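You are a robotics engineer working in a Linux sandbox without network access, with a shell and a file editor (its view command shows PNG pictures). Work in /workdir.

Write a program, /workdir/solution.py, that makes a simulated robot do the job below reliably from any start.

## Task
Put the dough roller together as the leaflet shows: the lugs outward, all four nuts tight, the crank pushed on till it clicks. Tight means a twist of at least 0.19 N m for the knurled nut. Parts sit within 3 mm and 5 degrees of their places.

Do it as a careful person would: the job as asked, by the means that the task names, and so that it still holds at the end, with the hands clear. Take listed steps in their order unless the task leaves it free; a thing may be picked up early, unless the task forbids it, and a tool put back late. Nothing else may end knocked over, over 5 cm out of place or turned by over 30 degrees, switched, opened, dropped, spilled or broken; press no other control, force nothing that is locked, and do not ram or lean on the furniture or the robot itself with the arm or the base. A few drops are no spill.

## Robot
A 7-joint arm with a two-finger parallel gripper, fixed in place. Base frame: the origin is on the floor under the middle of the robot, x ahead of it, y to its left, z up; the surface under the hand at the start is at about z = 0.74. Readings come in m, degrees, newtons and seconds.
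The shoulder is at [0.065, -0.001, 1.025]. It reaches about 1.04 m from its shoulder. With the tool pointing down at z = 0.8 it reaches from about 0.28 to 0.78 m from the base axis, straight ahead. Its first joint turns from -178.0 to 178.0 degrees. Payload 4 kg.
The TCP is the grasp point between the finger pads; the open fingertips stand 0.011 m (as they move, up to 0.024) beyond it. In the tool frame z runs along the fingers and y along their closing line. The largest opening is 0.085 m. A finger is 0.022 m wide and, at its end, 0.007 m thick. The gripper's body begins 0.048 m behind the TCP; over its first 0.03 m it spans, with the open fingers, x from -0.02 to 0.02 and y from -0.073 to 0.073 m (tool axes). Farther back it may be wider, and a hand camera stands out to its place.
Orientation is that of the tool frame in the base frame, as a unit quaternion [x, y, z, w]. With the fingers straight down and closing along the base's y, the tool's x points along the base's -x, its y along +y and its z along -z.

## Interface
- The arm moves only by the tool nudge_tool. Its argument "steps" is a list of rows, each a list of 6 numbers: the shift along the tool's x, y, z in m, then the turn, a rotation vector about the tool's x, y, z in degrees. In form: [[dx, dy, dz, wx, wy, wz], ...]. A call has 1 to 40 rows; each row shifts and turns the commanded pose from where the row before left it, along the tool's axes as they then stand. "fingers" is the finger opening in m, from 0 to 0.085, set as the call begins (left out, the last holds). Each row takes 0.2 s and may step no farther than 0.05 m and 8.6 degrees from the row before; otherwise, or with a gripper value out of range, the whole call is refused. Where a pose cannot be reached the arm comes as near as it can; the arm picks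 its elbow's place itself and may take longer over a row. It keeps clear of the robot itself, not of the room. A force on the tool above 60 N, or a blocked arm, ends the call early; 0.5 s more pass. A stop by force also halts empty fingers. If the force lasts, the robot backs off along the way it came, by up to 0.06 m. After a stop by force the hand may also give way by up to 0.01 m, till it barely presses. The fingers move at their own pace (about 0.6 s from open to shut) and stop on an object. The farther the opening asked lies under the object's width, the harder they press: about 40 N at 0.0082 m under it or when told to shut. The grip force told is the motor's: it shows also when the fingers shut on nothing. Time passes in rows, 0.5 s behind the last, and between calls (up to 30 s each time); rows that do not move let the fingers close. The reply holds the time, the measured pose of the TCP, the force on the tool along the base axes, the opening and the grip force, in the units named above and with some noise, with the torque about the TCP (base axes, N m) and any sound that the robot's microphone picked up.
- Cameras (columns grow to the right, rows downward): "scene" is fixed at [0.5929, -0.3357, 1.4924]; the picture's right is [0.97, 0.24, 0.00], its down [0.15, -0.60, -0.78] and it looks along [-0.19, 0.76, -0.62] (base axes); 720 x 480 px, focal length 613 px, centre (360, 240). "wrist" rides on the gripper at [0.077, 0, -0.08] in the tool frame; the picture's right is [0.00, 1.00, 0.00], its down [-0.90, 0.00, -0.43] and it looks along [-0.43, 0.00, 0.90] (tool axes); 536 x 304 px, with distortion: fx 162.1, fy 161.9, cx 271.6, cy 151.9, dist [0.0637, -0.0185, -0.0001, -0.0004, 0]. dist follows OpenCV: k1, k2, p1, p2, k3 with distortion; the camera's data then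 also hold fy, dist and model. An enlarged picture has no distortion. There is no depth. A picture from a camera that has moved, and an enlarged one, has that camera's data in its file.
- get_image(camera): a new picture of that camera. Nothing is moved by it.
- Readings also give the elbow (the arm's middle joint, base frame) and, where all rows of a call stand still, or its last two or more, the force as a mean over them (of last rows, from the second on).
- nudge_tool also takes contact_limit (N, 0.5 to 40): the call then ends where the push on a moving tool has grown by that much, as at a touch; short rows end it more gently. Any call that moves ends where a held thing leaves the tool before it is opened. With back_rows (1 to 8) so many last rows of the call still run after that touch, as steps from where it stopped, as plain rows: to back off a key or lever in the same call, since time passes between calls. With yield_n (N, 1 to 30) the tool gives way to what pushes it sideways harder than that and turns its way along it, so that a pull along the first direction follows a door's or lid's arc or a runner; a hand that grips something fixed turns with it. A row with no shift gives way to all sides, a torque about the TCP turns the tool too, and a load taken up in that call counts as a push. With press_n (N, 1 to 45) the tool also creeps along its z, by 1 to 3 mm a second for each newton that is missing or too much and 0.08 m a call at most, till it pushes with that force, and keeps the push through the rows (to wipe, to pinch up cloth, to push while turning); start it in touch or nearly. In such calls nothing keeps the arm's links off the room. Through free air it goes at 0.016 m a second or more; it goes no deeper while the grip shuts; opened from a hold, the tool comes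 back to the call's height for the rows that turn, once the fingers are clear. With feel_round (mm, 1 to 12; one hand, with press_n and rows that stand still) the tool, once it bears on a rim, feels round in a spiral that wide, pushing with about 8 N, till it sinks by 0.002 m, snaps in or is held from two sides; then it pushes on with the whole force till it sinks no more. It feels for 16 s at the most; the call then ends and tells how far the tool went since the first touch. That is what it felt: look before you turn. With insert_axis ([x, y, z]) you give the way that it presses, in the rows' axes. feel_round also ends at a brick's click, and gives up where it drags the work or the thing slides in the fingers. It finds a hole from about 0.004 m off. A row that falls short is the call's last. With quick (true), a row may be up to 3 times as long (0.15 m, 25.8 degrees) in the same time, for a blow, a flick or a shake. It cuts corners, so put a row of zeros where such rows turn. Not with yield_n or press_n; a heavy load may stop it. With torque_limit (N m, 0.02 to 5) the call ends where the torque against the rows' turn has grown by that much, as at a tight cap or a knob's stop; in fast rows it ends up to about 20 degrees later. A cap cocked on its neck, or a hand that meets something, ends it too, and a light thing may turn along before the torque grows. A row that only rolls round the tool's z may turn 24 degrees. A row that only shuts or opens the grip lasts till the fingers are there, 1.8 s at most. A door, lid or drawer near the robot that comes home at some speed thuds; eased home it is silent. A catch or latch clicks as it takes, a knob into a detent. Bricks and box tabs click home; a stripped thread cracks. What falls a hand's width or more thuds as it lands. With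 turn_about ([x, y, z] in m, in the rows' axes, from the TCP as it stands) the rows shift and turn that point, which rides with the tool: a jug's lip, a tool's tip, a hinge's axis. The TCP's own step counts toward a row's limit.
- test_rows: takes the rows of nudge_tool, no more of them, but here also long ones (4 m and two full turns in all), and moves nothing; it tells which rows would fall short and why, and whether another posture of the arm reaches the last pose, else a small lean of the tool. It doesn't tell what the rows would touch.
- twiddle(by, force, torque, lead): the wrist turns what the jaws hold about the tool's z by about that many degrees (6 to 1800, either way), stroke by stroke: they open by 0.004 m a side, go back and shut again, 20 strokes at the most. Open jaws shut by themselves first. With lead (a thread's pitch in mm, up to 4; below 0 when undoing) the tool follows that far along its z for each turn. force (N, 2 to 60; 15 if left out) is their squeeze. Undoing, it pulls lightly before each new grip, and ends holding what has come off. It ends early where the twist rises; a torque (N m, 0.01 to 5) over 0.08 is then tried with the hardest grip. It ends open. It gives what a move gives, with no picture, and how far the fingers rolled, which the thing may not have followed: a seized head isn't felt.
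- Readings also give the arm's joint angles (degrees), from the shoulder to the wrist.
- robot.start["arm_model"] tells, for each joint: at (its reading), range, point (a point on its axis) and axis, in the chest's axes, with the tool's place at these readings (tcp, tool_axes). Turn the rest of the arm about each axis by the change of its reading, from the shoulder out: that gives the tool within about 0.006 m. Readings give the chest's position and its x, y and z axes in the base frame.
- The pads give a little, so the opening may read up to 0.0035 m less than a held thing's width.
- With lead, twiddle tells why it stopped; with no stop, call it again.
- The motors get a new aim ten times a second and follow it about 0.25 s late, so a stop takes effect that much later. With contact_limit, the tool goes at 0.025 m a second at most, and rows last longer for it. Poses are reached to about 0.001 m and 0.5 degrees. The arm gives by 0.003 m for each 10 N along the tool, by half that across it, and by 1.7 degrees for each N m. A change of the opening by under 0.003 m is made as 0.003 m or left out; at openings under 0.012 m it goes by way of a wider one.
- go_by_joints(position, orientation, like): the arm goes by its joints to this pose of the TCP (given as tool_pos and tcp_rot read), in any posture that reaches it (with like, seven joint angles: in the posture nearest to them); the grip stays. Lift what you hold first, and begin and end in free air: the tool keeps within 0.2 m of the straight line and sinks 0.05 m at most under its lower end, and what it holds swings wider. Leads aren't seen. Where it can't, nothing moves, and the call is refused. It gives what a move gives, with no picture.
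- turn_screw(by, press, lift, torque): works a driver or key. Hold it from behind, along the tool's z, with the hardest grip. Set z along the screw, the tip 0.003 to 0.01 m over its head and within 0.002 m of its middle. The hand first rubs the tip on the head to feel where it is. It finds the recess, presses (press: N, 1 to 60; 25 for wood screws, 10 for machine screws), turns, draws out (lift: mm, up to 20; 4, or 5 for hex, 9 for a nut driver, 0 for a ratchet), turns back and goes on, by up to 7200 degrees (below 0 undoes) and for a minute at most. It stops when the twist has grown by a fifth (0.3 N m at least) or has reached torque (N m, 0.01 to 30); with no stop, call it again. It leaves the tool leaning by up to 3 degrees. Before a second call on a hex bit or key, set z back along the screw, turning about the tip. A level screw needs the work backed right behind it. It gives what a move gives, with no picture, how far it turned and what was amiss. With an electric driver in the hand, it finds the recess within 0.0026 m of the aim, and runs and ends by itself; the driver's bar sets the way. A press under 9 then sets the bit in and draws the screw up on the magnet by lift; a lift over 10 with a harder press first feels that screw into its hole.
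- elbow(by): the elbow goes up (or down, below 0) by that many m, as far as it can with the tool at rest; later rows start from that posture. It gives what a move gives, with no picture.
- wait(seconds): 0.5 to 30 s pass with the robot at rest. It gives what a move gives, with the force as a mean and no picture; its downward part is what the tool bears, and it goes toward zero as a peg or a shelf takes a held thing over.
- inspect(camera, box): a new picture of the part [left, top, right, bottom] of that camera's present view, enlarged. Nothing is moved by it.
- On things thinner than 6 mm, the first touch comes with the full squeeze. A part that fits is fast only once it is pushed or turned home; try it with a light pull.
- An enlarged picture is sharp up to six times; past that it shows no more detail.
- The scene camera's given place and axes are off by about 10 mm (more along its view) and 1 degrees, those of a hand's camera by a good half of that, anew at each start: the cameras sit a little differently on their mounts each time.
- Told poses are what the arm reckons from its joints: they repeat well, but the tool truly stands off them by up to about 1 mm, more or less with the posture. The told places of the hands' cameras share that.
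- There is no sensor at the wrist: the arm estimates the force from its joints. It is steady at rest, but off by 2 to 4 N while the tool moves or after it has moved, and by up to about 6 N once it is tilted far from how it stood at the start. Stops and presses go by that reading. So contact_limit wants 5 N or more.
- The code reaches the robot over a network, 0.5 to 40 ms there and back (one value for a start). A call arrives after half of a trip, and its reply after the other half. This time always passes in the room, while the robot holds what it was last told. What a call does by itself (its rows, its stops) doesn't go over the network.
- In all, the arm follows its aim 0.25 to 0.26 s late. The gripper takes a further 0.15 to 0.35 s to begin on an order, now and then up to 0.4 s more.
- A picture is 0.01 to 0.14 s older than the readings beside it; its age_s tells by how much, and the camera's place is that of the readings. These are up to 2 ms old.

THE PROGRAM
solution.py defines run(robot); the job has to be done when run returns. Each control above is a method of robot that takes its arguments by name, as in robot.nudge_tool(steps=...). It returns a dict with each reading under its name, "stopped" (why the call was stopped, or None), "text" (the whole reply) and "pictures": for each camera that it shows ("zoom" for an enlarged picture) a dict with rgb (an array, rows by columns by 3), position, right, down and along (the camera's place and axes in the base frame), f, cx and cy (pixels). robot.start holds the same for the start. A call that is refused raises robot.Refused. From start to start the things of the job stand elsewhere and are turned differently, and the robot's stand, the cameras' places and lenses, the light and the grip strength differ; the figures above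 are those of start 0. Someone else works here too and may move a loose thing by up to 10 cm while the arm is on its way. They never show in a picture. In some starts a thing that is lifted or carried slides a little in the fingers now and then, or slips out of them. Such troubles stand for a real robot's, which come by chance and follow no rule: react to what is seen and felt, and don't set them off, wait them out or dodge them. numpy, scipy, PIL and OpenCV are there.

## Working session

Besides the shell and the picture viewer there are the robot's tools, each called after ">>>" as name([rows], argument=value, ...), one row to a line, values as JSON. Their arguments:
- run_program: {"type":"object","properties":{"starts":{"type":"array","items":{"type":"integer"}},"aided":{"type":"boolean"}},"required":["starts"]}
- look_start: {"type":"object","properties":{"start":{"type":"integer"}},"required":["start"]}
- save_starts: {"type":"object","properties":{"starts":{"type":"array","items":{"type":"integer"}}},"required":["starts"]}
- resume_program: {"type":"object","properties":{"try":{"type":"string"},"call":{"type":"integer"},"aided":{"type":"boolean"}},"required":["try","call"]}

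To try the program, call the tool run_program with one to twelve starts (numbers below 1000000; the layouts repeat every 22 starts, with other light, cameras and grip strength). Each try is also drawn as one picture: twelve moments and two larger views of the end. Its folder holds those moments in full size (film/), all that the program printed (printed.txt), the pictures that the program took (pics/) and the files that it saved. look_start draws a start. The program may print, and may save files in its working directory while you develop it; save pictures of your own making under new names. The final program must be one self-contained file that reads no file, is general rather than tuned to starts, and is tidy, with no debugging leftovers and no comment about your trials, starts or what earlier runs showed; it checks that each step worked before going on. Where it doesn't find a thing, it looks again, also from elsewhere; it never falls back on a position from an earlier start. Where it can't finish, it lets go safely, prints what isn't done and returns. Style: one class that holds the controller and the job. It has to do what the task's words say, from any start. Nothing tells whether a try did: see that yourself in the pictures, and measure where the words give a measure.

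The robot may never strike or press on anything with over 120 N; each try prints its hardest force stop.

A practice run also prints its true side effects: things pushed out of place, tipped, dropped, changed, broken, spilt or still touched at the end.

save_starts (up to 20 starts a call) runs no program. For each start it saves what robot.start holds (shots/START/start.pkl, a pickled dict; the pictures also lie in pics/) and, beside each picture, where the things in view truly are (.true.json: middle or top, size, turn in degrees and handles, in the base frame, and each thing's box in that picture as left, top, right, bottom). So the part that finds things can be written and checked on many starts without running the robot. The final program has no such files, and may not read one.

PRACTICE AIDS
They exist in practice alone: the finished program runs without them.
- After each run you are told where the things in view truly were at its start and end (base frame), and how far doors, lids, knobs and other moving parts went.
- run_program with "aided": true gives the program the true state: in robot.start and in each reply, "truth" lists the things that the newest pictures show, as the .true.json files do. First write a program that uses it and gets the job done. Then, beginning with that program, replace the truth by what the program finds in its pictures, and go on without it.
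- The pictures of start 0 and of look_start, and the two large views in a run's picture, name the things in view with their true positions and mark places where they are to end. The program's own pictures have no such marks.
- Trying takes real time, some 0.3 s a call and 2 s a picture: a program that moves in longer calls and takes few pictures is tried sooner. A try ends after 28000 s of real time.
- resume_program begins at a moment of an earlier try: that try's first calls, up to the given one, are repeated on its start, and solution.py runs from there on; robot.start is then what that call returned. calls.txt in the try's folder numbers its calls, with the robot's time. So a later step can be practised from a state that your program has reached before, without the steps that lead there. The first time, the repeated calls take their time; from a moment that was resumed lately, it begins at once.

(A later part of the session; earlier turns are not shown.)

```bash
cd /workdir && wc -l src/*.py && cat build.sh && cat src/a_head.py && cat src/f_job.py | sed -n 1,420p
```

```text
   20 src/a_head.py
  198 src/b_geom.py
  129 src/c_models.py
  370 src/d_vision.py
  244 src/e_plan.py
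  950 src/f_job.py
 1911 total
#!/bin/bash
# ./build.sh            -> the final program;  ./build.sh dev [python statements] -> with tracing hooks
cd /workdir
cat src/*.py > solution.py
if [ "$1" = dev ]; then cat dev/hooks.py >> solution.py; printf 'VERBOSE=False\nOVERLAYS=1\n%s\n' "$2" >> solution.py; fi
python3 -m py_compile solution.py && wc -l solution.py
"""Puts the dough roller together as its leaflet shows.

Every thing is modelled as a few convex solids. The models serve three ends: their edges are fitted
to the pictures of the hand camera, they hide one another in those pictures, and they keep the hand
clear of the room. Lengths are in metres unless marked mm; poses are 4 x 4 matrices.
"""
import re
from functools import lru_cache
from heapq import heappop, heappush
from itertools import product
from types import SimpleNamespace as Record

import cv2
import numpy as np
from scipy.spatial import ConvexHull
from scipy.spatial.transform import Rotation

MM = 0.001
UP = np.array([0.0, 0.0, 1.0])
COLOURS = ("green", "red", "brass", "pale", "black", "wood")


# ---------------------------------------------------------------- the job

STEPS = ("bush", "driving roller", "spacer", "idle roller", "pressure block", "bridge", "nut", "crank")
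# Patches of colour that may be parts: colour, least and most area, kinds.
PATCHES = (("pale", 2.5e-3, 2.5e-2, tuple(ROLLERS)), ("pale", 2e-4, 4e-3, ("spacer",)),
           ("green", 2.5e-4, 4e-3, ("bridge", "crank")), ("brass", 2e-4, 3e-3, ("bush",)),
           ("red", 2e-4, 3e-3, ("pressure block",)), ("black", 1.3e-4, 1.6e-3, ("nut",)))
# Spots to look at in a search, in the frame's axes.
STATIONS = ((-0.3, -0.03), (0.28, -0.03), (0.12, 0.22), (0.0, -0.17), (-0.14, 0.17), (0.36, 0.2), (-0.42, -0.16),
            (0.36, -0.17))
# Ways in which a part may have slid in the fingers (mm, mm, degrees).
SLIDES = [(across, along, pitch) for across, along in ((0, 0), (0, 6), (-6, 2), (6, 2)) for pitch in (-14, 0, 14)]
CRUISE = 0.33  # the height over the table at which the hand travels
AMPLE = 6 * MM  # room enough round the hand
SURE = 0.45  # the least mark of a fit that counts as a part
PITCH, THREAD = 1 * MM, 6.4 * MM  # a nut's travel for each turn, and in all
TIGHT = 0.19  # N m


def thing(kind, pose, askew=False):
    return Record(kind=kind, shape=shape_of(kind), pose=pose, askew=askew, regrips=0)


def doubt(kinds):
    """How far the middle of a part may lie from that of its patch of colour."""
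    return 0.06 if kinds[0] in ROLLERS or "crank" in kinds else 0.025


def place_for(pose, entry=0.025 * UP, cost=0.0, seat=None, turning=False, steady=True):
    """Where a part may be let go, the way in (backward from there), and the seat in which it then ends."""
    return Record(pose=pose, entry=entry, cost=cost, seat=seat, turning=turning, steady=steady)


class DoughRollerJob:
    """Controller and job. A step that goes wrong raises RuntimeError; the part is then tried anew."""

    def __init__(self, robot):
        self.robot = robot
        self.arm = measure_arm(robot.start)
        self.frame, self.fixed, self.loose, self.held = None, [], [], None
        self.ground = []  # spots where the table is known to be
        self.way = []  # the tool poses by which the hand gets back up into free air
        self.put = None  # the plan for the seat last aimed at
        self.mishap = None  # where a part was lost
        self.bad_grips, self.unfound, self.clicked = [], set(), False
        self.read(robot.start)
        self.lens = robot.start["pictures"]["wrist"]
        self.camera = inverse(self.tool) @ make_view(self.lens).told
        self.mount = np.eye(4)
        self.table, self.table_colour = 0.74, None

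    # ------------------------------------------------------------ moving

    def read(self, reply):
        """Takes in the readings of a call; tells why the call stopped early, if it did."""
        self.reply = reply
        for line in reply["text"].splitlines():
            if line.startswith("heard"):
                self.clicked = "pop" not in line and (self.clicked or "snap" in line or "click" in line)
        self.tool = shift(*reply["tool_pos"])
        self.tool[:3, :3] = Rotation.from_quat(reply["tcp_rot"]).as_matrix()
        self.aim = self.tool
        if self.held and reply["opening"] / MM < self.held.grip.least - 6:
            kind, self.held = self.held.kind, None
            self.mishap = self.tool[:3, 3] * (1, 1, 0) + self.table * UP
            if self.put and gap(self.tool, self.put.loaded[1])[0] > 0.1:
                self.put = None
            raise RuntimeError(f"the {kind} has left the fingers")
        return reply["stopped"]

    def follow(self, poses, step=0.03, **options):
        """Moves the tool through these poses; tells why it stopped early, if it did.

        Rows count from the commanded pose, which is not told: aim is a running guess at it.
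        """
        path = [self.aim]
        for pose in poses:
            path += between(path[-1], pose, step)
        moves = [inverse(a) @ b for a, b in zip(path, path[1:])]
        rows = [[*map(float, move[:3, 3]), *map(float, np.degrees(rotation_vector(move)))] for move in moves]
        for first in range(0, len(rows), 40):
            stop = self.read(self.robot.nudge_tool(steps=rows[first:first + 40], **options))
            if stop:
                return stop
        distance, angle = gap(path[-1], self.tool)
        if distance < 0.003 and angle < 1.5:
            self.aim = blend(path[-1], self.tool, 0.45)
        return None

    def move(self, poses, step=0.03, **options):
        """Moves through free air, and checks that the tool got there."""
        stop = self.follow(poses, step, **options)
        distance, angle = gap(self.tool, poses[-1])
        if distance > (0.003 if stop else 0.01) or angle > 4:
            raise RuntimeError(f"the hand did not get where it was to go ({stop})")

    def set_fingers(self, opening):
        aim = self.aim
        self.read(self.robot.nudge_tool(steps=[[0.0] * 6], fingers=float(min(opening, 85) * MM)))
        self.aim = aim

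    def leave(self):
        """Goes up the rest of the way that the hand is on."""
        if len(self.way) > 1:
            ahead = 1 + int(np.argmin([min(gap(pose, self.tool)[0] for pose in between(a, b, 0.003))
                                       for a, b in zip(self.way, self.way[1:])]))
            if ahead == 1 and gap(self.tool, self.way[1])[0] > 0.004:
                self.move([self.way[1]], 0.01)
            if len(self.way) > 2:
                self.move(self.way[max(ahead, 2):])
        self.way = []

    def back_out(self):
        """Gets the hand into free air after a mishap: by the way it came, or else straight up."""
        for attempt in range(4):
            try:
                if attempt >= 2:
                    self.way, rise = [], max(0.0, self.table + CRUISE - self.tool[2, 3])
                    self.follow([shift(z=rise) @ self.tool], contact_limit=15)
                return self.leave()
            except (RuntimeError, self.robot.Refused) as trouble:
                print(f"backing out: {trouble}")

    def hop(self, pose, joints, halvings=3):
        """Goes to a pose by the joints; where that is refused, by way of the posture halfway there."""
        try:
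            return self.read(self.robot.go_by_joints(
                position=pose[:3, 3].tolist(), orientation=Rotation.from_matrix(pose[:3, :3]).as_quat().tolist(),
                like=joints.tolist()))
        except self.robot.Refused:
            if not halvings:
                return self.follow([pose])
        middle = (joints + self.reply["joint angles"]) / 2
        while middle[1] > -30 and tool_at(self.arm, middle)[2, 3] < self.table + CRUISE:
            middle[1] -= 2
        return self.hop(tool_at(self.arm, middle), middle, halvings - 1) or self.hop(pose, joints, halvings - 1)

    def fly(self, way):
        """Goes to the top of a way."""
        self.leave()
        top, joints = way[-1], posture(self.arm, way[-1])
        if np.abs(joints - self.reply["joint angles"]).max() > 5:
            stop = self.hop(top, joints)
            if stop or gap(self.tool, top)[0] > 0.03:
                raise RuntimeError(f"the arm did not get across ({stop})")

    def descend(self, way, until=1):
        """Goes down a way, to its last stretch."""
        self.way = way
        if len(way) > until:
            self.move(way[until:][::-1])

    def go_before(self, way):
        """Goes to the beginning of a way's last stretch, from anywhere."""
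        if gap(self.tool, way[1])[0] > 0.02:
            self.fly(way)
            self.descend(way)
        else:
            self.way = way
            self.move([way[1]], 0.004)

    def settle(self, pose, back):
        """Comes to a pose again and again from a little way back, till the joints' friction is made up for."""
        for _ in range(5):
            self.move([shift(*back * 0.006) @ pose, pose], 0.002)
            miss = self.tool[:3, 3] - pose[:3, 3]
            if np.linalg.norm(np.cross(miss, back)) < 0.35 * MM and gap(self.tool, pose)[1] < 0.35:
                break

    # ------------------------------------------------------------ planning

    def obstacles(self, but=None):
        return [(item.shape, item.pose) for item in self.fixed + self.loose if item is not but]

    def plan_way(self, tool, choices, opening, but=None, load=None, beside=None):
        """The roomiest way up from a tool pose that begins with one of these choices of legs.

        load rides on the tool and must be clear after the first leg; beside stays where it is.
        """
        hand, obstacles = hand_shape(round(opening)), self.obstacles(but)
        best = None
        for legs in choices:
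            poses = way_up(self.arm, tool, legs, self.table + CRUISE)
            if poses is None or lowest(hand, tool) < self.table + MM:
                continue
            if beside and room_along(self.arm, poses[:3], [(hand, np.eye(4))], [beside], MM) < min(
                    0.4 * MM, clearance(hand, tool, [beside]) - 0.2 * MM):
                continue
            room = room_along(self.arm, poses, [(hand, np.eye(4))], obstacles, AMPLE)
            if room < (0.1 * MM if self.held else MM) or (best and room <= best.room):
                continue
            if load and room_along(self.arm, poses[1:], [load], obstacles, 2 * MM) < MM:
                continue
            best = Record(poses=poses, room=room, cost=1.2 * ((AMPLE - room) / MM) ** 2)
            if room >= AMPLE:
                break
        return best

    def plan_call(self, part, grip, place, slacks, lift=None, retreat=None):
        """The ways of the empty and of the loaded hand to a part that lies, or is to lie, at place.

        slacks are by how much the empty fingers may be wider than the part (mm), the preferred first;
        lift and retreat prescribe the first legs of the loaded and of the empty hand.
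        """
        tool = place @ grip.pose
        back = -tool[:3, 2]
        taken = part is self.held
        if not taken and clearance(hand_shape(round(grip.width + 4)), tool, [(part.shape, place)], 2 * MM) < 1.5 * MM:
            return None
        lifts = [lift] if lift else [[0.04 * UP], [0.012 * UP, 0.12 * back], [0.09 * UP]]
        retreats = [retreat] if retreat else [[0.055 * back], [0.055 * UP], [0.055 * back, 0.08 * back]]
        loaded = self.plan_way(tool, lifts, grip.width, part, load=(part.shape, inverse(grip.pose)))
        for slack in slacks if loaded else ():
            empty = self.plan_way(tool, retreats, grip.width + slack, part, beside=(part.shape, place))
            if empty:
                return Record(place=place, grip=grip, tool=tool, loaded=loaded.poses, empty=empty.poses,
                              opening=grip.width + slack, cost=max(loaded.cost, empty.cost) + slacks[0] - slack)
        return None

    def room_for(self, part, grip):
        """How much room the hand has where it takes hold of a lying part."""
        return clearance(hand_shape(round(grip.width + 6)), part.pose @ grip.pose, self.obstacles(part), AMPLE)

    def reluctance(self, tool):
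        """The cost of taking hold with the tool in this pose: more, where a grip like it has failed."""
        gaps = [gap(tool, other) for other in self.bad_grips]
        return strain(self.arm, tool) + 25 * sum(distance < 0.005 and angle < 12 for distance, angle in gaps)

    def effort(self, place, grip):
        tool = place.pose @ grip.pose
        rise = rise_for(grip.width, tool, self.table)
        return rise if rise == np.inf else strain(self.arm, tool, place.turning) + place.cost + 2 * rise / MM

    def plan_put(self, part, grip, goal, bound=np.inf):
        """The best way to bring a part in this grip to one of the goal's places."""
        best = None
        costs = [self.effort(place, grip) for place in goal]
        for rank, k in enumerate(np.argsort(costs)):
            if costs[k] >= bound - 1 or rank > (5 if best else 12):
                break
            rise = rise_for(grip.width, goal[k].pose @ grip.pose, self.table)
            call = self.plan_call(part, grip, shift(z=rise) @ goal[k].pose, (6,), [goal[k].entry])
            if call and call.cost + costs[k] < bound:
                best, call.goal = call, goal[k]
                bound = best.cost = call.cost + costs[k]
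        return best

    def plan_carry(self, part, goal, bound=np.inf):
        """The best grip for taking a lying part to the goal."""
        best = None
        final = goal[0].seat is not None
        grips = [grip for grip in grips_for(part.kind, part.pose, self.table, part.askew) if grip.fits or not final]
        near = [grip.cost + 8 * grip.skew * final + self.reluctance(part.pose @ grip.pose) for grip in grips]
        far = [min(self.effort(place, grip) for place in goal) if cost < np.inf else np.inf
               for grip, cost in zip(grips, near)]
        patience = 400
        for k in np.argsort(np.add(near, far)):
            if near[k] + far[k] >= bound or patience < 0:
                break
            if not best and self.room_for(part, grips[k]) < MM:
                continue
            patience -= 1
            pick = self.plan_call(part, grips[k], part.pose, (12, 6))
            if pick:
                cost = near[k] + pick.cost
                put = self.plan_put(part, grips[k], goal, bound - cost)
                if put:
                    best = Record(part=part, grip=grips[k], pick=pick, goal=goal, final=final, cost=cost + put.cost)
                    bound, patience = best.cost - 3, max(30, 4 * best.cost)
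        return best

    def seat_goal(self, kind, pose, entry):
        """The places in which a part counts as seated; if need be, a block slides the last bit by itself."""
        entry = self.frame.pose[:3, :3] @ np.array(entry) * MM
        seats = [self.frame.pose @ pose @ twin for twin in twins(kind)]
        return [place_for(shift(z=short) @ seat, entry - short * UP, short and 35 + short / MM, seat, kind == "nut")
                for seat in seats for short in ((0, 0.007, 0.014) if kind in ("bush", "spacer") else (0,))]

    def free_stands(self, part):
        """Roomy places on the table, among those where things have been seen standing, each turned every way."""
        hull = ConvexHull(np.array(self.ground)).equations
        grid = np.array([(x, y, 0) for x in np.arange(-0.5, 0.5, 0.025) for y in np.arange(-0.3, 0.3, 0.025)])
        spots = carry(self.frame.pose, grid)
        spots = spots[(spots[:, :2] @ hull[:, :2].T + hull[:, 2]).max(1) < 0.01 - 0.5 * part.shape.radius]
        room = np.min([np.linalg.norm(spots[:, None, :2] - carry(pose, shape.probes[::3])[None, :, :2], axis=2).min(1)
                       - (0.04 if shape.high[2] > 0.1 else 0) for shape, pose in self.obstacles(part)], axis=0)
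        room -= part.shape.radius
        reach = np.linalg.norm(spots[:, :2] - self.arm.shoulder[:2], axis=1)
        costs = 60 * abs(reach - 0.5) + 400 * np.maximum(0, 0.05 - room)
        chosen = []
        for k in np.argsort(costs):
            if room[k] > 0 and all(np.linalg.norm(spots[k] - other) > 0.07 for other, _ in chosen):
                chosen.append((spots[k], costs[k]))
        return [(shift(*spot) @ turn("z", yaw), cost) for spot, cost in chosen[:5] for yaw in range(0, 360, 20)]

    def rest_goal(self, part):
        """Where to set a part down in any of its rests, or else turned as it is; a roller goes into the cradle."""
        if part.kind in ROLLERS:
            others = [(item.shape, item.pose) for item in self.loose if item is not part]
            lanes = [item.pose @ shift(0, side * CRADLE_LANE * MM, CRADLE_AXIS * MM) @ turn("z", yaw)
                     for item in self.fixed if item.kind == "cradle" for side in (-1, 1) for yaw in (0, 180)]
            return [place_for(lane @ twin, cost=300) for lane in lanes
                    if clearance(part.shape, lane, others) > 0 for twin in twins(part.kind)]
        now = self.tool @ inverse(part.grip.pose) if part is self.held else part.pose
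        return [place_for(stand @ rest, cost=cost + 300 + 30 * rank, steady=False)
                for stand, cost in self.free_stands(part)
                for rank, rest in enumerate(rests(part.kind) + [grounded(part.shape, now)])]

    def stages(self, part, stands, rest, onward):
        """The places in one rest from which a part can be taken on by one of these (grip, cost)."""
        places, obstacles = [], self.obstacles(part)
        for stand, cost in stands:
            ranked = sorted((strain(self.arm, stand @ rest @ grip.pose) + more, k)
                            for k, (grip, more) in enumerate(onward))
            for total, k in ranked[:4]:
                grip = onward[k][0]
                if total < np.inf and clearance(hand_shape(round(grip.width + 12)), stand @ rest @ grip.pose,
                                                obstacles) > AMPLE:
                    places.append(place_for(stand @ rest, cost=cost + total))
                    break
        return places

    def regrip_goals(self, part, seat):
        """Where to set a part down for a new grip: upright, so that it can go on to its seat; or turned halfway."""
        upright, *others = rests(part.kind)
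        stands, table = self.free_stands(part), shift(z=self.table)
        options = [grip for grip in grips_for(part.kind, table @ upright, self.table) if grip.fits]
        hopes = [grip.cost + 8 * grip.skew + min(self.effort(place, grip) for place in seat) for grip in options]
        finals = []
        for k in np.argsort(hopes):
            if hopes[k] >= min([cost + 8 for _, cost in finals], default=np.inf) or len(finals) > 30:
                break
            put = self.plan_put(part, options[k], seat)
            if put:
                finals.append((options[k], options[k].cost + 8 * options[k].skew + put.cost))
        halfway = []
        for rest in others if part.pose[2, 2] < 0.9 else ():
            onward = [(grip, grip.cost + 200) for grip in grips_for(part.kind, table @ rest, self.table)
                      if rise_for(grip.width, table @ upright @ grip.pose, self.table) < np.inf]
            halfway += self.stages(part, stands, rest, onward)
        return [goal for goal in (self.stages(part, stands, upright, finals), halfway) if goal]

    def plan_rescue(self, part):
        """The roomiest grip, however slight, on a part in a tight place, to get it out and set it down in the open."""
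        obstacles, goal = self.obstacles(part), self.rest_goal(part)
        grips = [grip for grip in grips_for(part.kind, part.pose, self.table, askew=True, anyhow=True)
                 if self.reluctance(part.pose @ grip.pose) < 25]
        rooms = [self.room_for(part, grip) / MM for grip in grips]
        order = np.argsort([0.2 * grip.cost - room for grip, room in zip(grips, rooms)])
        grips = [grips[k] for k in order if rooms[k] > 1] if goal else []
        for wriggling, grip in [(False, grip) for grip in grips[:300]] + [(True, grip) for grip in grips[:20]]:
            legs = wriggle(self.arm, part, grip, obstacles) if wriggling else None
            pick = (legs or not wriggling) and self.plan_call(part, grip, part.pose, (6,), legs, legs)
            if pick and self.plan_put(part, grip, goal):
                return Record(part=part, grip=grip, pick=pick, goal=goal, final=False, cost=pick.cost)
        return None

    def choose(self, kind, seat):
        """The best part of a kind and its grip: straight to the seat if that goes well, else to a new grip."""
        parts = [part for part in self.loose if part.kind == kind]
        best = None
        for part in parts:
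            best = self.plan_carry(part, seat, best.cost if best else np.inf) or best
        if best is None or best.cost > 40 and not any(part.regrips for part in parts):
            for part in parts:
                for goal in self.regrip_goals(part, seat):
                    plan = self.plan_carry(part, goal, best.cost - 10 if best else np.inf)
                    if plan:
                        best = plan
                        break
        return best or next(filter(None, (self.plan_rescue(part) for part in parts if not part.regrips)), None)

    # ------------------------------------------------------------ looking

    def picture(self, points=None):
        """A picture of the hand camera; given points, the part that shows them, enlarged."""
        if points is None:
            picture = self.robot.get_image(camera="wrist")["pictures"]["wrist"]
        else:
            seen = carry(inverse(self.tool @ self.camera @ self.mount), points)
            rays = np.clip(seen[:, :2] / np.maximum(seen[:, 2:], 0.02), -1.7, 1.7)
            square = (rays ** 2).sum(1, keepdims=True)
            k1, k2 = self.lens["dist"][:2]
            size = np.array(self.lens["rgb"].shape[1::-1], float)
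            pixels = np.clip(rays * (1 + k1 * square + k2 * square ** 2) * self.lens["f"]
                             + (self.lens["cx"], self.lens["cy"]), 0, size)
            half = size / 2 * np.clip((np.ptp(pixels, axis=0) / size).max(), 1 / 5.9, 0.98)
            middle = np.clip((pixels.min(0) + pixels.max(0)) / 2, half, size - half)
            window = np.r_[middle - half, middle + half].tolist()
            picture = self.robot.inspect(camera="wrist", box=window)["pictures"]["zoom"]
        view = paint(make_view(picture), self.table_colour)
        view.pose, view.tool = view.told @ self.mount, view.told @ inverse(self.camera)
        opening = self.held.grip.width if self.held else self.reply["opening"] / MM
        view.hand = (hand_shape(round(opening), False), view.tool)
        view.blockers = [view.hand] + self.obstacles()
        if points is None:
            self.table_colour = view.table
        return view

    def go_and_face(self, point, distance, slopes=(0, 15, 30, 45), bearing=180, spin=0):
        """Points the camera at a point. Bearing (where the camera stands) and spin (where the picture's
        top is) count from the direction away from the robot. Tells whether there was a way."""
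        outward = heading(point - self.arm.shoulder)
        for slope in slopes:
            along = -(turn("z", outward + bearing) @ turn("y", slope))[:3, 2]
            right = unit(np.cross(along, turn("z", outward + spin)[:3, 0]))
            camera = shift(*point - distance * along)
            camera[:3, :3] = np.column_stack([right, np.cross(along, right), along])
            tool = camera @ inverse(self.camera)
            way = strain(self.arm, tool) < 30 and self.plan_way(tool, [[]], 85)
            if way and tool[2, 3] > self.table + 0.24:
                self.fly(way.poses)
                self.descend(way.poses, 0)
                return True
        return False

    def spot_frame(self, view):
        """The frame's rough pose in a picture, or None."""
```

```bash
cd /workdir && sed -n 420,950p src/f_job.py
```

```text
        """The frame's rough pose in a picture, or None."""
        best = (None, 0.3)
        for middle, area in blobs(view, "green", self.table + 0.06, whole=False)[:3]:
            if area > 3e-3:
                poses = [shift(*middle[:2], self.table) @ turn("z", yaw) for yaw in range(0, 360, 5)]
                best = max(best, locate(shape_of("frame"), [view], poses, 0.13, 0.004)[0], key=lambda fit: fit[1])
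        return best[0]

    def find_frame(self):
        """Finds the frame and the leaflet: in the scene picture, else by looking round with the hand camera."""
        for azimuth in (None, 20, 60, -20, 100, -60):
            if azimuth is None:
                view = paint(make_view(self.robot.get_image(camera="scene")["pictures"]["scene"]))
            elif self.go_and_face(carry(turn("z", azimuth), (0.55, 0, self.table)), 0.48):
                view = self.picture()
            rough = self.spot_frame(view)
            if rough is not None and self.calibrate(rough):
                break
        else:
            raise LookupError("the frame was not found")
        view.blockers.append((shape_of("frame"), rough))
        poses = [rough @ shift(x, 0.21) @ turn("z", yaw) for x in (-0.3, 0, 0.3) for yaw in range(-24, 25, 3)]
        leaflet, mark = locate(shape_of("leaflet"), [view], poses, 0.16, 0.005)[0]
        if mark > 0.2:
            self.fixed.append(thing("leaflet", self.frame.pose @ inverse(rough) @ leaflet))

    def calibrate(self, rough):
        """Measures the frame, and how the hand camera sits on its mount, from several sides; tells if it could."""
        shape = shape_of("frame")
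        self.go_and_face(carry(rough, shape.middle), 0.36)
        pose = self.spot_frame(self.picture())
        if pose is None:
            return False
        views = []
        for distance, slopes, bearing, spin in ((0.36, (0, 15), 180, 0), (0.36, (35, 25, 15), 110, -30),
                                                (0.3, (5, 15, 25), 200, -100), (0.36, (35, 25, 15), 250, 30),
                                                (0.3, (5, 15, 25), 160, 100), (0.28, (10, 0), 0, 0)):
            if self.go_and_face(carry(pose, shape.middle), distance, slopes, bearing, spin):
                views.append(self.picture(carry(pose, shape.middle + (shape.vertices - shape.middle) * 1.15)))
                views[-1].blockers = [views[-1].hand]

        def place(x, view):
            return pose @ twist(x[:6]), view.told @ twist(x[6:])

        spread = [0.01, 0.01, 0.002, 0.001, 0.001, 0.05] + [0.006] * 3 + [0.012] * 3
        x, share, _ = fit_edges(shape, views, place, spread, np.array([14, 10, 7, 5, 3, 2, 1, 1]) * MM)
        if share < 0.45:
            return False
        self.frame, self.mount = thing("frame", pose @ twist(x[:6])), twist(x[6:])
        self.fixed.append(self.frame)
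        self.table = self.frame.pose[2, 3]
        self.ground = list(carry(self.frame.pose, shape.vertices)[:, :2])
        return True

    def support(self, shape, pose):
        """How far a shape hovers over the table or the things on it; below zero, how far it reaches into them."""
        return min(lowest(shape, pose) - self.table, clearance(shape, pose, self.obstacles()))

    def is_roller(self, kind, pose, views):
        """Whether a roller is of this kind: by its shaft, or where that is hidden, as the only one not yet found."""
        seen = {roller_kind(pose, view) for view in views}
        return kind in seen or seen == {None} and set(self.missing()) & set(ROLLERS) == {kind}

    def recognise(self, kinds, spot, views):
        """Enters the part of one of these kinds that the pictures show near a spot; with one picture, if upright."""
        askew, found = len(views) > 1, []
        for kind in kinds:
            shape = shape_of(kind)
            fits = locate(shape, views, lying_poses(kind, spot, self.table, not askew), doubt(kinds),
                          0.0015 if kind in ROLLERS else 0.0008, 24 if askew else 3, askew)
            for pose, mark in sorted(fits, key=lambda fit: 30 * askew * abs(self.support(shape, fit[0])) - fit[1]):
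                if mark < SURE:
                    continue
                pose = right_way_round(kind, pose, views, askew)
                if (max(in_sight(shape, pose, view) for view in views) > 0.5 and self.support(shape, pose) > -0.005
                        and (kind not in ROLLERS or self.is_roller(kind, pose, views))):
                    found.append((sum(evidence(shape, pose, view, mark) for view in views), thing(kind, pose, askew)))
                    break
        if found:
            self.add(max(found, key=lambda entry: entry[0])[1])

    def picture_for(self, kinds, spot):
        return self.picture(around(spot, doubt(kinds) + max(shape_of(kind).radius for kind in kinds)))

    def look_closely(self, kind, ray):
        """Looks from several sides for a part that lies somewhere along a line of sight, any way up."""
        spot, wide, close = ray[0], [], []
        for slopes, bearing in (((30, 20), 90), ((30, 20), 270), ((0, 15, 30), 180), ((45, 35), 150), ((45, 35), 210)):
            if len(close) < 3 and self.go_and_face(spot, 0.38, slopes, bearing):
                wide.append(self.picture())
                spot = triangulate(ray, COLOUR_OF[kind], wide)
                close.insert(0, self.picture_for([kind], spot))
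        if close:
            self.recognise([kind], spot, close)

    def add(self, part):
        """Enters a part in the list of loose ones; under a roller, looks for the cradle."""
        if any(item.kind == part.kind and gap(item.pose, part.pose)[0] < 0.003 for item in self.loose):
            return
        middle = carry(part.pose, part.shape.middle)
        self.loose = [item for item in self.loose
                      if np.linalg.norm(carry(item.pose, item.shape.middle) - middle) > 0.02] + [part]
        self.ground.append(middle[:2])
        if part.kind in ROLLERS and abs(part.pose[2, 3] - self.table - CRADLE_AXIS * MM) < 0.003:
            view = self.picture(around(middle, 0.17))
            under = shift(*part.pose[:2, 3], self.table) @ turn("z", heading(part.pose[:3, 0]))
            pose, mark = max((fit_lying(shape_of("cradle"), under @ shift(0, side * CRADLE_LANE * MM), [view],
                                        np.array([3, 2, 1]) * MM) for side in (-1, 1)), key=lambda fit: fit[1])
            if mark > 0.3 or not any(item.kind == "cradle" for item in self.fixed):
                self.fixed = [item for item in self.fixed if item.kind != "cradle"] + [thing("cradle", pose)]

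    def scan(self):
        """Brings the list of loose parts up to date with a wide picture, which it gives.

        After a mishap, parts may lie any way up and are left to the closer look of a search.
        """
        view = self.picture()
        self.loose = [part for part in self.loose if not is_missing(part.shape, part.pose, view)]
        for colour, least, most, kinds in PATCHES if self.mishap is None else ():
            tried = []
            while True:
                view.blockers = [view.hand] + self.obstacles()
                spots = [spot for spot, area in blobs(view, colour, self.table + 0.015)
                         if least < area < most and self.within_range(spot, view, tried)]
                if not spots:
                    break
                tried.append(spots[0])
                self.recognise(kinds, spots[0], [self.picture_for(kinds, spots[0])])
        return view

    def within_range(self, spot, view, tried):
        return (np.linalg.norm(spot - self.frame.pose[:3, 3]) < 0.75 and np.linalg.norm(spot - view.pose[:3, 3]) < 0.62
                and all(np.linalg.norm(spot - other) > 0.025 for other in tried))

    def missing(self):
        """The kinds of which not all parts have been found."""
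        known = [item.kind for item in self.fixed + self.loose]
        return [kind for kind in STEPS if known.count(kind) < len(seats_for(kind))]

    def search(self):
        """Looks over the table from one station after another, till no part is missing."""
        self.leave()
        self.set_fingers(85)
        stations = list(carry(self.frame.pose, [(x, y, 0) for x, y in STATIONS]))
        for spin in (0, 80, -80):
            tried = {kind: [] for kind in STEPS}
            for station in stations if self.mishap is None else [self.mishap] + stations:
                if self.missing() and self.go_and_face(station, 0.42, spin=spin):
                    view = self.scan()
                    for kind in self.missing() if self.mishap is not None else ():
                        self.follow_up(kind, view, tried[kind])
            if self.mishap is None:
                self.mishap = stations[0]
        self.unfound = set(self.missing())
        if not self.unfound:
            self.mishap = None

    def follow_up(self, kind, view, tried):
        """Looks closely at the patches in a wide picture that might be a missing part, the likeliest first."""
        colour, least, most, _ = next(patch for patch in PATCHES if kind in patch[3])
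        view.blockers = [view.hand] + self.obstacles()
        middle, eye = self.frame.pose[:3, 3], view.pose[:3, 3]
        spots = [spot for bare, reach in ((0.1, np.inf), (0, 0.3))
                 for spot, area in blobs(view, colour, self.table + 0.01, bare=bare)
                 if 0.5 * least < area < 3 * most and np.linalg.norm(spot - middle) < reach]
        for spot in sorted(spots, key=lambda spot: np.linalg.norm(spot - self.mishap)):
            if kind in self.missing() and self.within_range(spot, view, tried):
                tried.append(spot)
                self.look_closely(kind, np.linspace(spot, spot + (eye - spot) * 0.2 / (eye - spot)[2], 50))

    def sight_lying(self, part):
        """Measures a lying part from close by; tells whether it is still there."""
        middle = carry(part.pose, part.shape.middle)
        view = self.picture(carry(part.pose, part.shape.vertices) * 1.4 - 0.4 * middle)
        view.blockers = [view.hand] + self.obstacles(part)
        pose, mark = fit_lying(part.shape, part.pose, [view], np.array([4, 3, 2, 1, 0.6]) * MM)
        poses = [shift(*middle) @ turn("z", yaw) @ shift(*-middle) @ part.pose for yaw in range(-12, 13, 4)]
        other, other_mark = locate(part.shape, [view], poses, 0.02, 0.0008, tries=1)[0]
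        part.pose = right_way_round(part.kind, other if other_mark > mark + 0.03 else pose, [view])
        return max(mark, other_mark) > 0.35

    def sight_held(self, also=np.zeros((0, 3))):
        """Measures how the held part sits in the fingers, where it may have slid; gives the picture.

        A part that cannot be made out there counts as askew.
        """
        part = self.held
        corners = carry(self.tool @ inverse(part.grip.pose), part.shape.vertices)
        view = self.picture(np.vstack([corners * 1.3 - 0.3 * corners.mean(0), also]))
        pivot = shift(z=(5 + finger_rise(part.grip.width)) * MM)

        def place(x, view):
            return view.tool @ pivot @ twist(x) @ inverse(pivot) @ inverse(part.grip.pose), view.pose

        near = [0.001, 0.0001, 0.001, 0.0005, 0.02, 0.0005]
        wide = [0.005, 0.0001, 0.005, 0.0005, 0.15, 0.0005]
        x, share, _ = fit_edges(part.shape, [view], place, near, np.array([2, 1.5, 1, 0.5, 0.4]) * MM)
        for across, along, pitch in SLIDES:
            other, other_share, _ = fit_edges(part.shape, [view], place, wide, np.array([4, 2.5, 1.5, 0.8, 0.4]) * MM,
                                              [across * MM, 0, along * MM, 0, np.radians(pitch), 0], most=200)
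            if other_share > share + 0.04:
                x, share = other, other_share
        part.askew = share < 0.25
        if not part.askew:
            part.grip.pose = inverse(place(x, view)[0]) @ view.tool
        view.blockers.append((part.shape, view.tool @ inverse(part.grip.pose)))
        return view

    def sight_frame(self, view):
        """The frame's pose as this picture has it."""
        def place(x, view):
            return self.frame.pose @ twist(x), view.pose

        view.blockers = [entry for entry in view.blockers if entry[0] is not self.frame.shape]
        spread = [0.0007] * 3 + [0.001] * 3
        x, _, _ = fit_edges(self.frame.shape, [view], place, spread, np.array([2, 1, 0.6, 0.4]) * MM)
        return place(x, view)[0]

    def sight_put(self, put):
        """Corrects the tool's pose at the seat by a picture of both the held part and the frame."""
        part = self.held
        mouth = carry(self.tool @ inverse(part.grip.pose), part.shape.middle) - 0.01 * unit(put.goal.entry)
        view = self.sight_held(around(mouth, 0.035))
        put.tool = self.sight_frame(view) @ inverse(self.frame.pose) @ put.place @ part.grip.pose

    def sight_seated(self, kind, put):
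        """The part that is in this seat or on its way in, if there is one, and whether it is the wrong way round."""
        shape, seat, back = shape_of(kind), put.goal.seat, unit(put.goal.entry)
        poses = [seat @ twin for twin in twins(kind)] if kind == "crank" else [seat]
        corners = np.vstack([carry(pose, shape.vertices) for pose in poses])
        view = self.picture(np.vstack([corners, around(corners.mean(0) + 0.005 * back, 0.045)]))
        seen = self.sight_frame(view) @ inverse(self.frame.pose)
        view.blockers = [view.hand] + [(other, seen @ pose) for other, pose in self.obstacles()]
        pose = max(poses, key=lambda pose: colour_match(shape, seen @ pose, view))
        play, swing = 0.002 if kind in ROLLERS else 0.0003, 0.1 if kind == "crank" else 0.005
        spread = [play, 0.0003, 0.0003, swing, 0.005, 0.005, 0.002]
        best, least = None, 0.3
        for short in np.arange(0, np.linalg.norm(put.goal.entry), 0.004):
            def place(x, view, short=short):
                return seen @ shift(*back * (short + x[6])) @ pose @ twist(x[:6]), view.pose

            x, share, count = fit_edges(shape, [view], place, spread, np.array([2.5, 1.5, 1, 0.5]) * MM, most=200)
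            mark = np.sqrt(share * colour_match(shape, place(x, view)[0], view)) * count / (count + 10)
            if mark > least:
                best, least = place(x, view)[0], mark + 0.05
        if best is None:
            return None, False
        return thing(kind, inverse(seen) @ best), gap(best, right_way_round(kind, best, [view]))[1] > 90

    # ------------------------------------------------------------ handling

    def grasp(self, part, call):
        """Goes the last stretch down to a part and shuts the fingers on it."""
        grip, way = call.grip, call.empty
        tool = part.pose @ grip.pose
        self.way = [tool, tool @ inverse(way[0]) @ way[1]] + way[2:]
        self.bad_grips.append(tool)
        self.move([self.way[1]])
        if self.follow([tool], 0.005, contact_limit=8):
            self.move([tool], 0.002, contact_limit=8)
        self.set_fingers(0)
        if not grip.least - 4 < self.reply["opening"] / MM < grip.width + 2:
            self.set_fingers(call.opening)
            raise RuntimeError(f"the fingers did not close on the {part.kind} as they should")
        self.bad_grips.pop()
        miss = inverse(tool) @ self.tool
        sits = twist(np.r_[miss[:3, 3], rotation_vector(miss)] * (1, 0, 1, 0, 1, 0))
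        part.grip, self.held = Record(pose=grip.pose @ sits, width=grip.width, least=grip.least), part

    def pick(self, plan):
        """Takes up a part as planned; tells whether it was still there to be taken."""
        part, call = plan.part, plan.pick
        self.fly(call.empty)
        if self.reply["opening"] < 0.08:
            self.set_fingers(85)
        known = list(self.loose)
        self.scan()
        if list(map(id, known)) != list(map(id, self.loose)):
            return False
        self.set_fingers(call.opening)
        self.descend(call.empty)
        there = self.sight_lying(part)
        distance, angle = gap(part.pose, call.place)
        if there and (distance > 0.005 or angle > 5 and part.kind != "nut"):
            return False
        if there:
            if part.kind == "nut":
                part.pose[:3, :3] = call.place[:3, :3]
            self.grasp(part, call)
            self.way = [self.tool, part.pose @ inverse(call.place) @ call.loaded[1]] + call.loaded[2:]
        else:
            self.mishap = part.pose[:3, 3]
        self.loose = [item for item in self.loose if item is not part]
        self.leave()
        return there

    def release(self, put):
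        """Opens the fingers a little and draws them off the part."""
        self.held = None
        self.way = [pose @ inverse(put.empty[0]) @ self.tool for pose in put.empty]
        self.set_fingers(put.opening)
        self.move([self.way[1]], 0.01)

    def set_down(self, goals):
        """Sets the held part down at the first of these goals that its grip allows, or else anyhow.

        A part that may come to lie otherwise than planned counts as lost, and will be searched for there.
        """
        part, self.put = self.held, None
        goals = goals + [self.rest_goal(part)]
        put = next(filter(None, (self.plan_put(part, part.grip, goal) for goal in goals)), None)
        if put is None:
            raise RuntimeError(f"there is no way to set the {part.kind} down")
        self.fly(put.loaded)
        self.descend(put.loaded)
        self.follow([shift(z=-0.004) @ put.tool], 0.003, contact_limit=6)
        part.pose, part.regrips = put.goal.pose, part.regrips + 1
        if put.goal.steady and not part.askew:
            self.loose.append(part)
        else:
            self.mishap = part.pose[:3, 3]
        self.release(put)

    def take(self, kind, seat):
        """Ends with a part of this kind in the hand, in a grip that suits the seat."""
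        new_looks = 2
        for _ in range(14):
            if set(self.missing()) - (self.unfound - {kind}):
                self.search()
            plan = self.choose(kind, seat)
            if plan is None:
                stuck = [part for part in self.loose if part.kind == kind]
                if not stuck or not new_looks:
                    break
                self.loose = [part for part in self.loose if part.kind != kind]
                self.mishap, new_looks = stuck[0].pose[:3, 3], new_looks - 1
            elif self.pick(plan):
                if plan.final:
                    return
                self.sight_held()
                self.set_down([plan.goal])
        raise LookupError(f"no {kind} was found that could be taken")

    def line_up(self, seat):
        """Brings the held part before the mouth of its seat; tells whether its grip allows that."""
        part = self.held
        self.sight_held()
        if part.askew:
            return False
        for _ in range(4):
            put = self.plan_put(part, part.grip, seat)
            if put is None:
                return False
            self.put, seat, entry, planned = put, [put.goal], put.goal.entry, put.tool
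            self.go_before(put.loaded)
            self.sight_put(put)
            distance, angle = gap(put.tool, planned)
            if distance < 0.0025 and angle < 2:
                self.way = put.loaded = [put.tool, shift(*entry) @ put.tool] + put.loaded[2:]
                self.settle(put.loaded[1], unit(entry))
                return True
        raise RuntimeError(f"the {part.kind} does not keep still in the fingers")

    def short_of(self, put):
        return (self.tool[:3, 3] - put.tool[:3, 3]) @ unit(put.goal.entry)

    def way_round(self, put):
        """The way to shift a part that has caught: a block outward, a roller off its gear or off its collar."""
        if self.held.kind in ROLLERS:
            return self.frame.pose[:3, 0] * (1 if self.short_of(put) > 0.018 else -1)
        return put.place[:3, 0] * (self.held.kind in BLOCKS)

    def slide_in(self, put, rest=0.0):
        """Moves the part along its way in till it bears, with no more than rest left; feels round if it catches."""
        back = unit(put.goal.entry)
        line = put.tool
        for attempt in range(5):
            if attempt in (1, 3):
                line = shift(*self.way_round(put) * 0.8 * MM) @ line
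                self.follow([shift(*back * (self.short_of(put) + 0.002)) @ line], 0.002)
            elif attempt == 2:
                self.read(self.robot.nudge_tool(steps=[[0.0] * 6] * 3, press_n=8, feel_round=3,
                                                insert_axis=(-back @ self.tool[:3, :3]).tolist()))
                line = shift(*-back * self.short_of(put)) @ self.tool
            if self.short_of(put) > rest - 0.001:
                self.follow([shift(*back * (rest - 0.003)) @ line], 0.004, contact_limit=6)
            if self.short_of(put) < rest + 0.0015:
                return
        raise RuntimeError(f"the {self.held.kind} did not go in")

    def bed_roller(self, put):
        """Lays the roller into its bearings, midway between them, so that the next blocks pass its ends."""
        self.slide_in(put)
        self.sight_put(put)
        axis = self.frame.pose[:3, 0]
        for _ in range(6):
            if abs((self.tool[:3, 3] - put.tool[:3, 3]) @ axis - 0.2 * MM) < 0.35 * MM:
                break
            bedded = shift(*axis * 0.2 * MM) @ put.tool
            self.move([shift(z=0.004) @ bedded, bedded], 0.002)

    def twiddle(self, put, height, degrees, torque):
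        """Turns on the nut that stands so high over its seat; tells whether it resisted as a tight one does."""
        if self.short_of(put) > height + 1.5 * MM:
            self.move([shift(*put.tool[:3, 3] + height * UP - self.tool[:3, 3]) @ self.tool], 0.003)
        stop = self.read(self.robot.twiddle(by=degrees, force=15, torque=torque, lead=PITCH / MM))
        self.way = [pose @ inverse(put.empty[0]) @ self.tool for pose in put.empty]
        slipped = re.search(r"at about ([\d.]+) N m", stop or "")
        if stop and "torque asked" not in stop and not (slipped and float(slipped[1]) > 1.3 * TIGHT):
            raise RuntimeError(f"the nut could not be turned ({stop})")
        return bool(stop)

    def screw_down(self, put):
        """Sets the nut on its thread and turns it till it twice resists with well over the twist called tight."""
        if self.short_of(put) > THREAD + 0.0015:
            self.slide_in(put, THREAD)
        self.held, stops, height = None, 0, self.short_of(put)
        for _ in range(16):
            if self.twiddle(put, height, 360, 1.6 * TIGHT):
                stops += 1 + self.twiddle(put, height, 90, 2.4 * TIGHT)
            if stops >= 2:
                return
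            if self.short_of(put) < -0.004:
                break
            height = max(height - PITCH, -0.5 * MM)
        raise RuntimeError("the nut did not get tight")

    def push(self, way, force):
        """Moves slowly this way till the force has grown by so much; tells whether it did."""
        return bool(self.follow([shift(*way * (6 + force) * MM) @ self.tool], 1.2 * MM, contact_limit=force))

    def press_on(self, put):
        """Pushes the crank on till it clicks, tries it with a light pull and pushes it home again."""
        back = unit(put.goal.entry)
        self.clicked = False
        self.slide_in(put, 0.004)
        for force in (8, 16, 28, 40):
            self.push(-back, force)
            if self.clicked:
                break
        else:
            self.read(self.robot.nudge_tool(steps=[[0.0] * 6] * 10, press_n=45,
                                            insert_axis=(-back @ self.tool[:3, :3]).tolist()))
            self.follow([put.tool], 0.003)
        fast = self.push(back, 6) and self.short_of(put) < 0.005
        self.push(-back, min(40, force + 4))
        if not self.clicked and not (fast and self.short_of(put) < 0.001):
            raise RuntimeError("the crank did not click home")

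    def check_seat(self, kind, driven):
        """Looks whether a part sits in the seat last aimed at; takes hold of one that is only on its way in."""
        put = self.put
        self.set_fingers(put.opening)
        if gap(self.tool, put.empty[1])[0] > 0.02:
            self.go_before(put.empty)
        part, wrong_way = self.sight_seated(kind, put)
        if part is None:
            self.put = None
            return False
        back = unit(put.goal.entry)
        short = (part.pose[:3, 3] - put.goal.seat[:3, 3]) @ back
        wrong_way = wrong_way or kind == "nut" and short < -0.003
        if driven and short < 0.002 and not wrong_way:
            part.pose[:3, 3] = put.goal.seat[:3, 3]
            self.fixed.append(part)
            return True
        part.pose = shift(*back * short) @ put.goal.seat
        self.grasp(part, put)
        self.way = put.loaded
        if wrong_way:
            part.grip.pose = shift(z=COLLAR * MM * (kind == "nut")) @ look_alike(kind) @ part.grip.pose
            raise RuntimeError(f"the {kind} is the wrong way round")
        return False

    def fit(self, kind, pose, entry):
        """Puts one part into its seat, and sees that it is there."""
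        insert = {"nut": self.screw_down, "crank": self.press_on, "driving roller": self.bed_roller,
                  "idle roller": self.bed_roller}.get(kind, self.slide_in)
        self.put, driven = None, False
        for attempt in range(12):
            seat = self.seat_goal(kind, pose @ turn("x", 11.25 * attempt * (kind == "idle roller")), entry)
            try:
                at_seat = self.put and not self.held
                if at_seat and self.check_seat(kind, driven or insert == self.slide_in):
                    return
                driven = False
                if not self.held:
                    at_seat = False
                    self.take(kind, seat)
                if at_seat or self.line_up(seat):
                    insert(self.put)
                    driven = True
                    self.release(self.put)
                else:
                    self.set_down(self.regrip_goals(self.held, seat))
            except (RuntimeError, self.robot.Refused) as trouble:
                print(f"{kind}: {trouble}")
                self.back_out()
        raise LookupError(f"no way was found to fit the {kind}")

    def let_go(self):
        """Puts down what the hand holds: at a free spot, else on whatever lies under it."""
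        try:
            self.set_down([])
        except (RuntimeError, self.robot.Refused) as trouble:
            print(f"letting go: {trouble}")
            self.back_out()
        if self.held:
            self.held, self.way = None, []
            self.follow([shift(z=self.table - self.tool[2, 3]) @ self.tool], contact_limit=6)
            self.set_fingers(self.reply["opening"] / MM + 12)

    def run(self):
        try:
            self.find_frame()
            for kind in STEPS:
                for pose, entry in seats_for(kind):
                    self.fit(kind, pose, entry)
            print("The dough roller is put together.")
        except Exception as trouble:
            fitted = [item.kind for item in self.fixed]
            left = {kind: len(seats_for(kind)) - fitted.count(kind) for kind in STEPS}
            print(f"Not finished: {trouble}. Still to fit:",
                  ", ".join(f"{count} x {kind}" for kind, count in left.items() if count))
            if self.held:
                self.let_go()
        self.back_out()


def run(robot):
    DoughRollerJob(robot).run()
```

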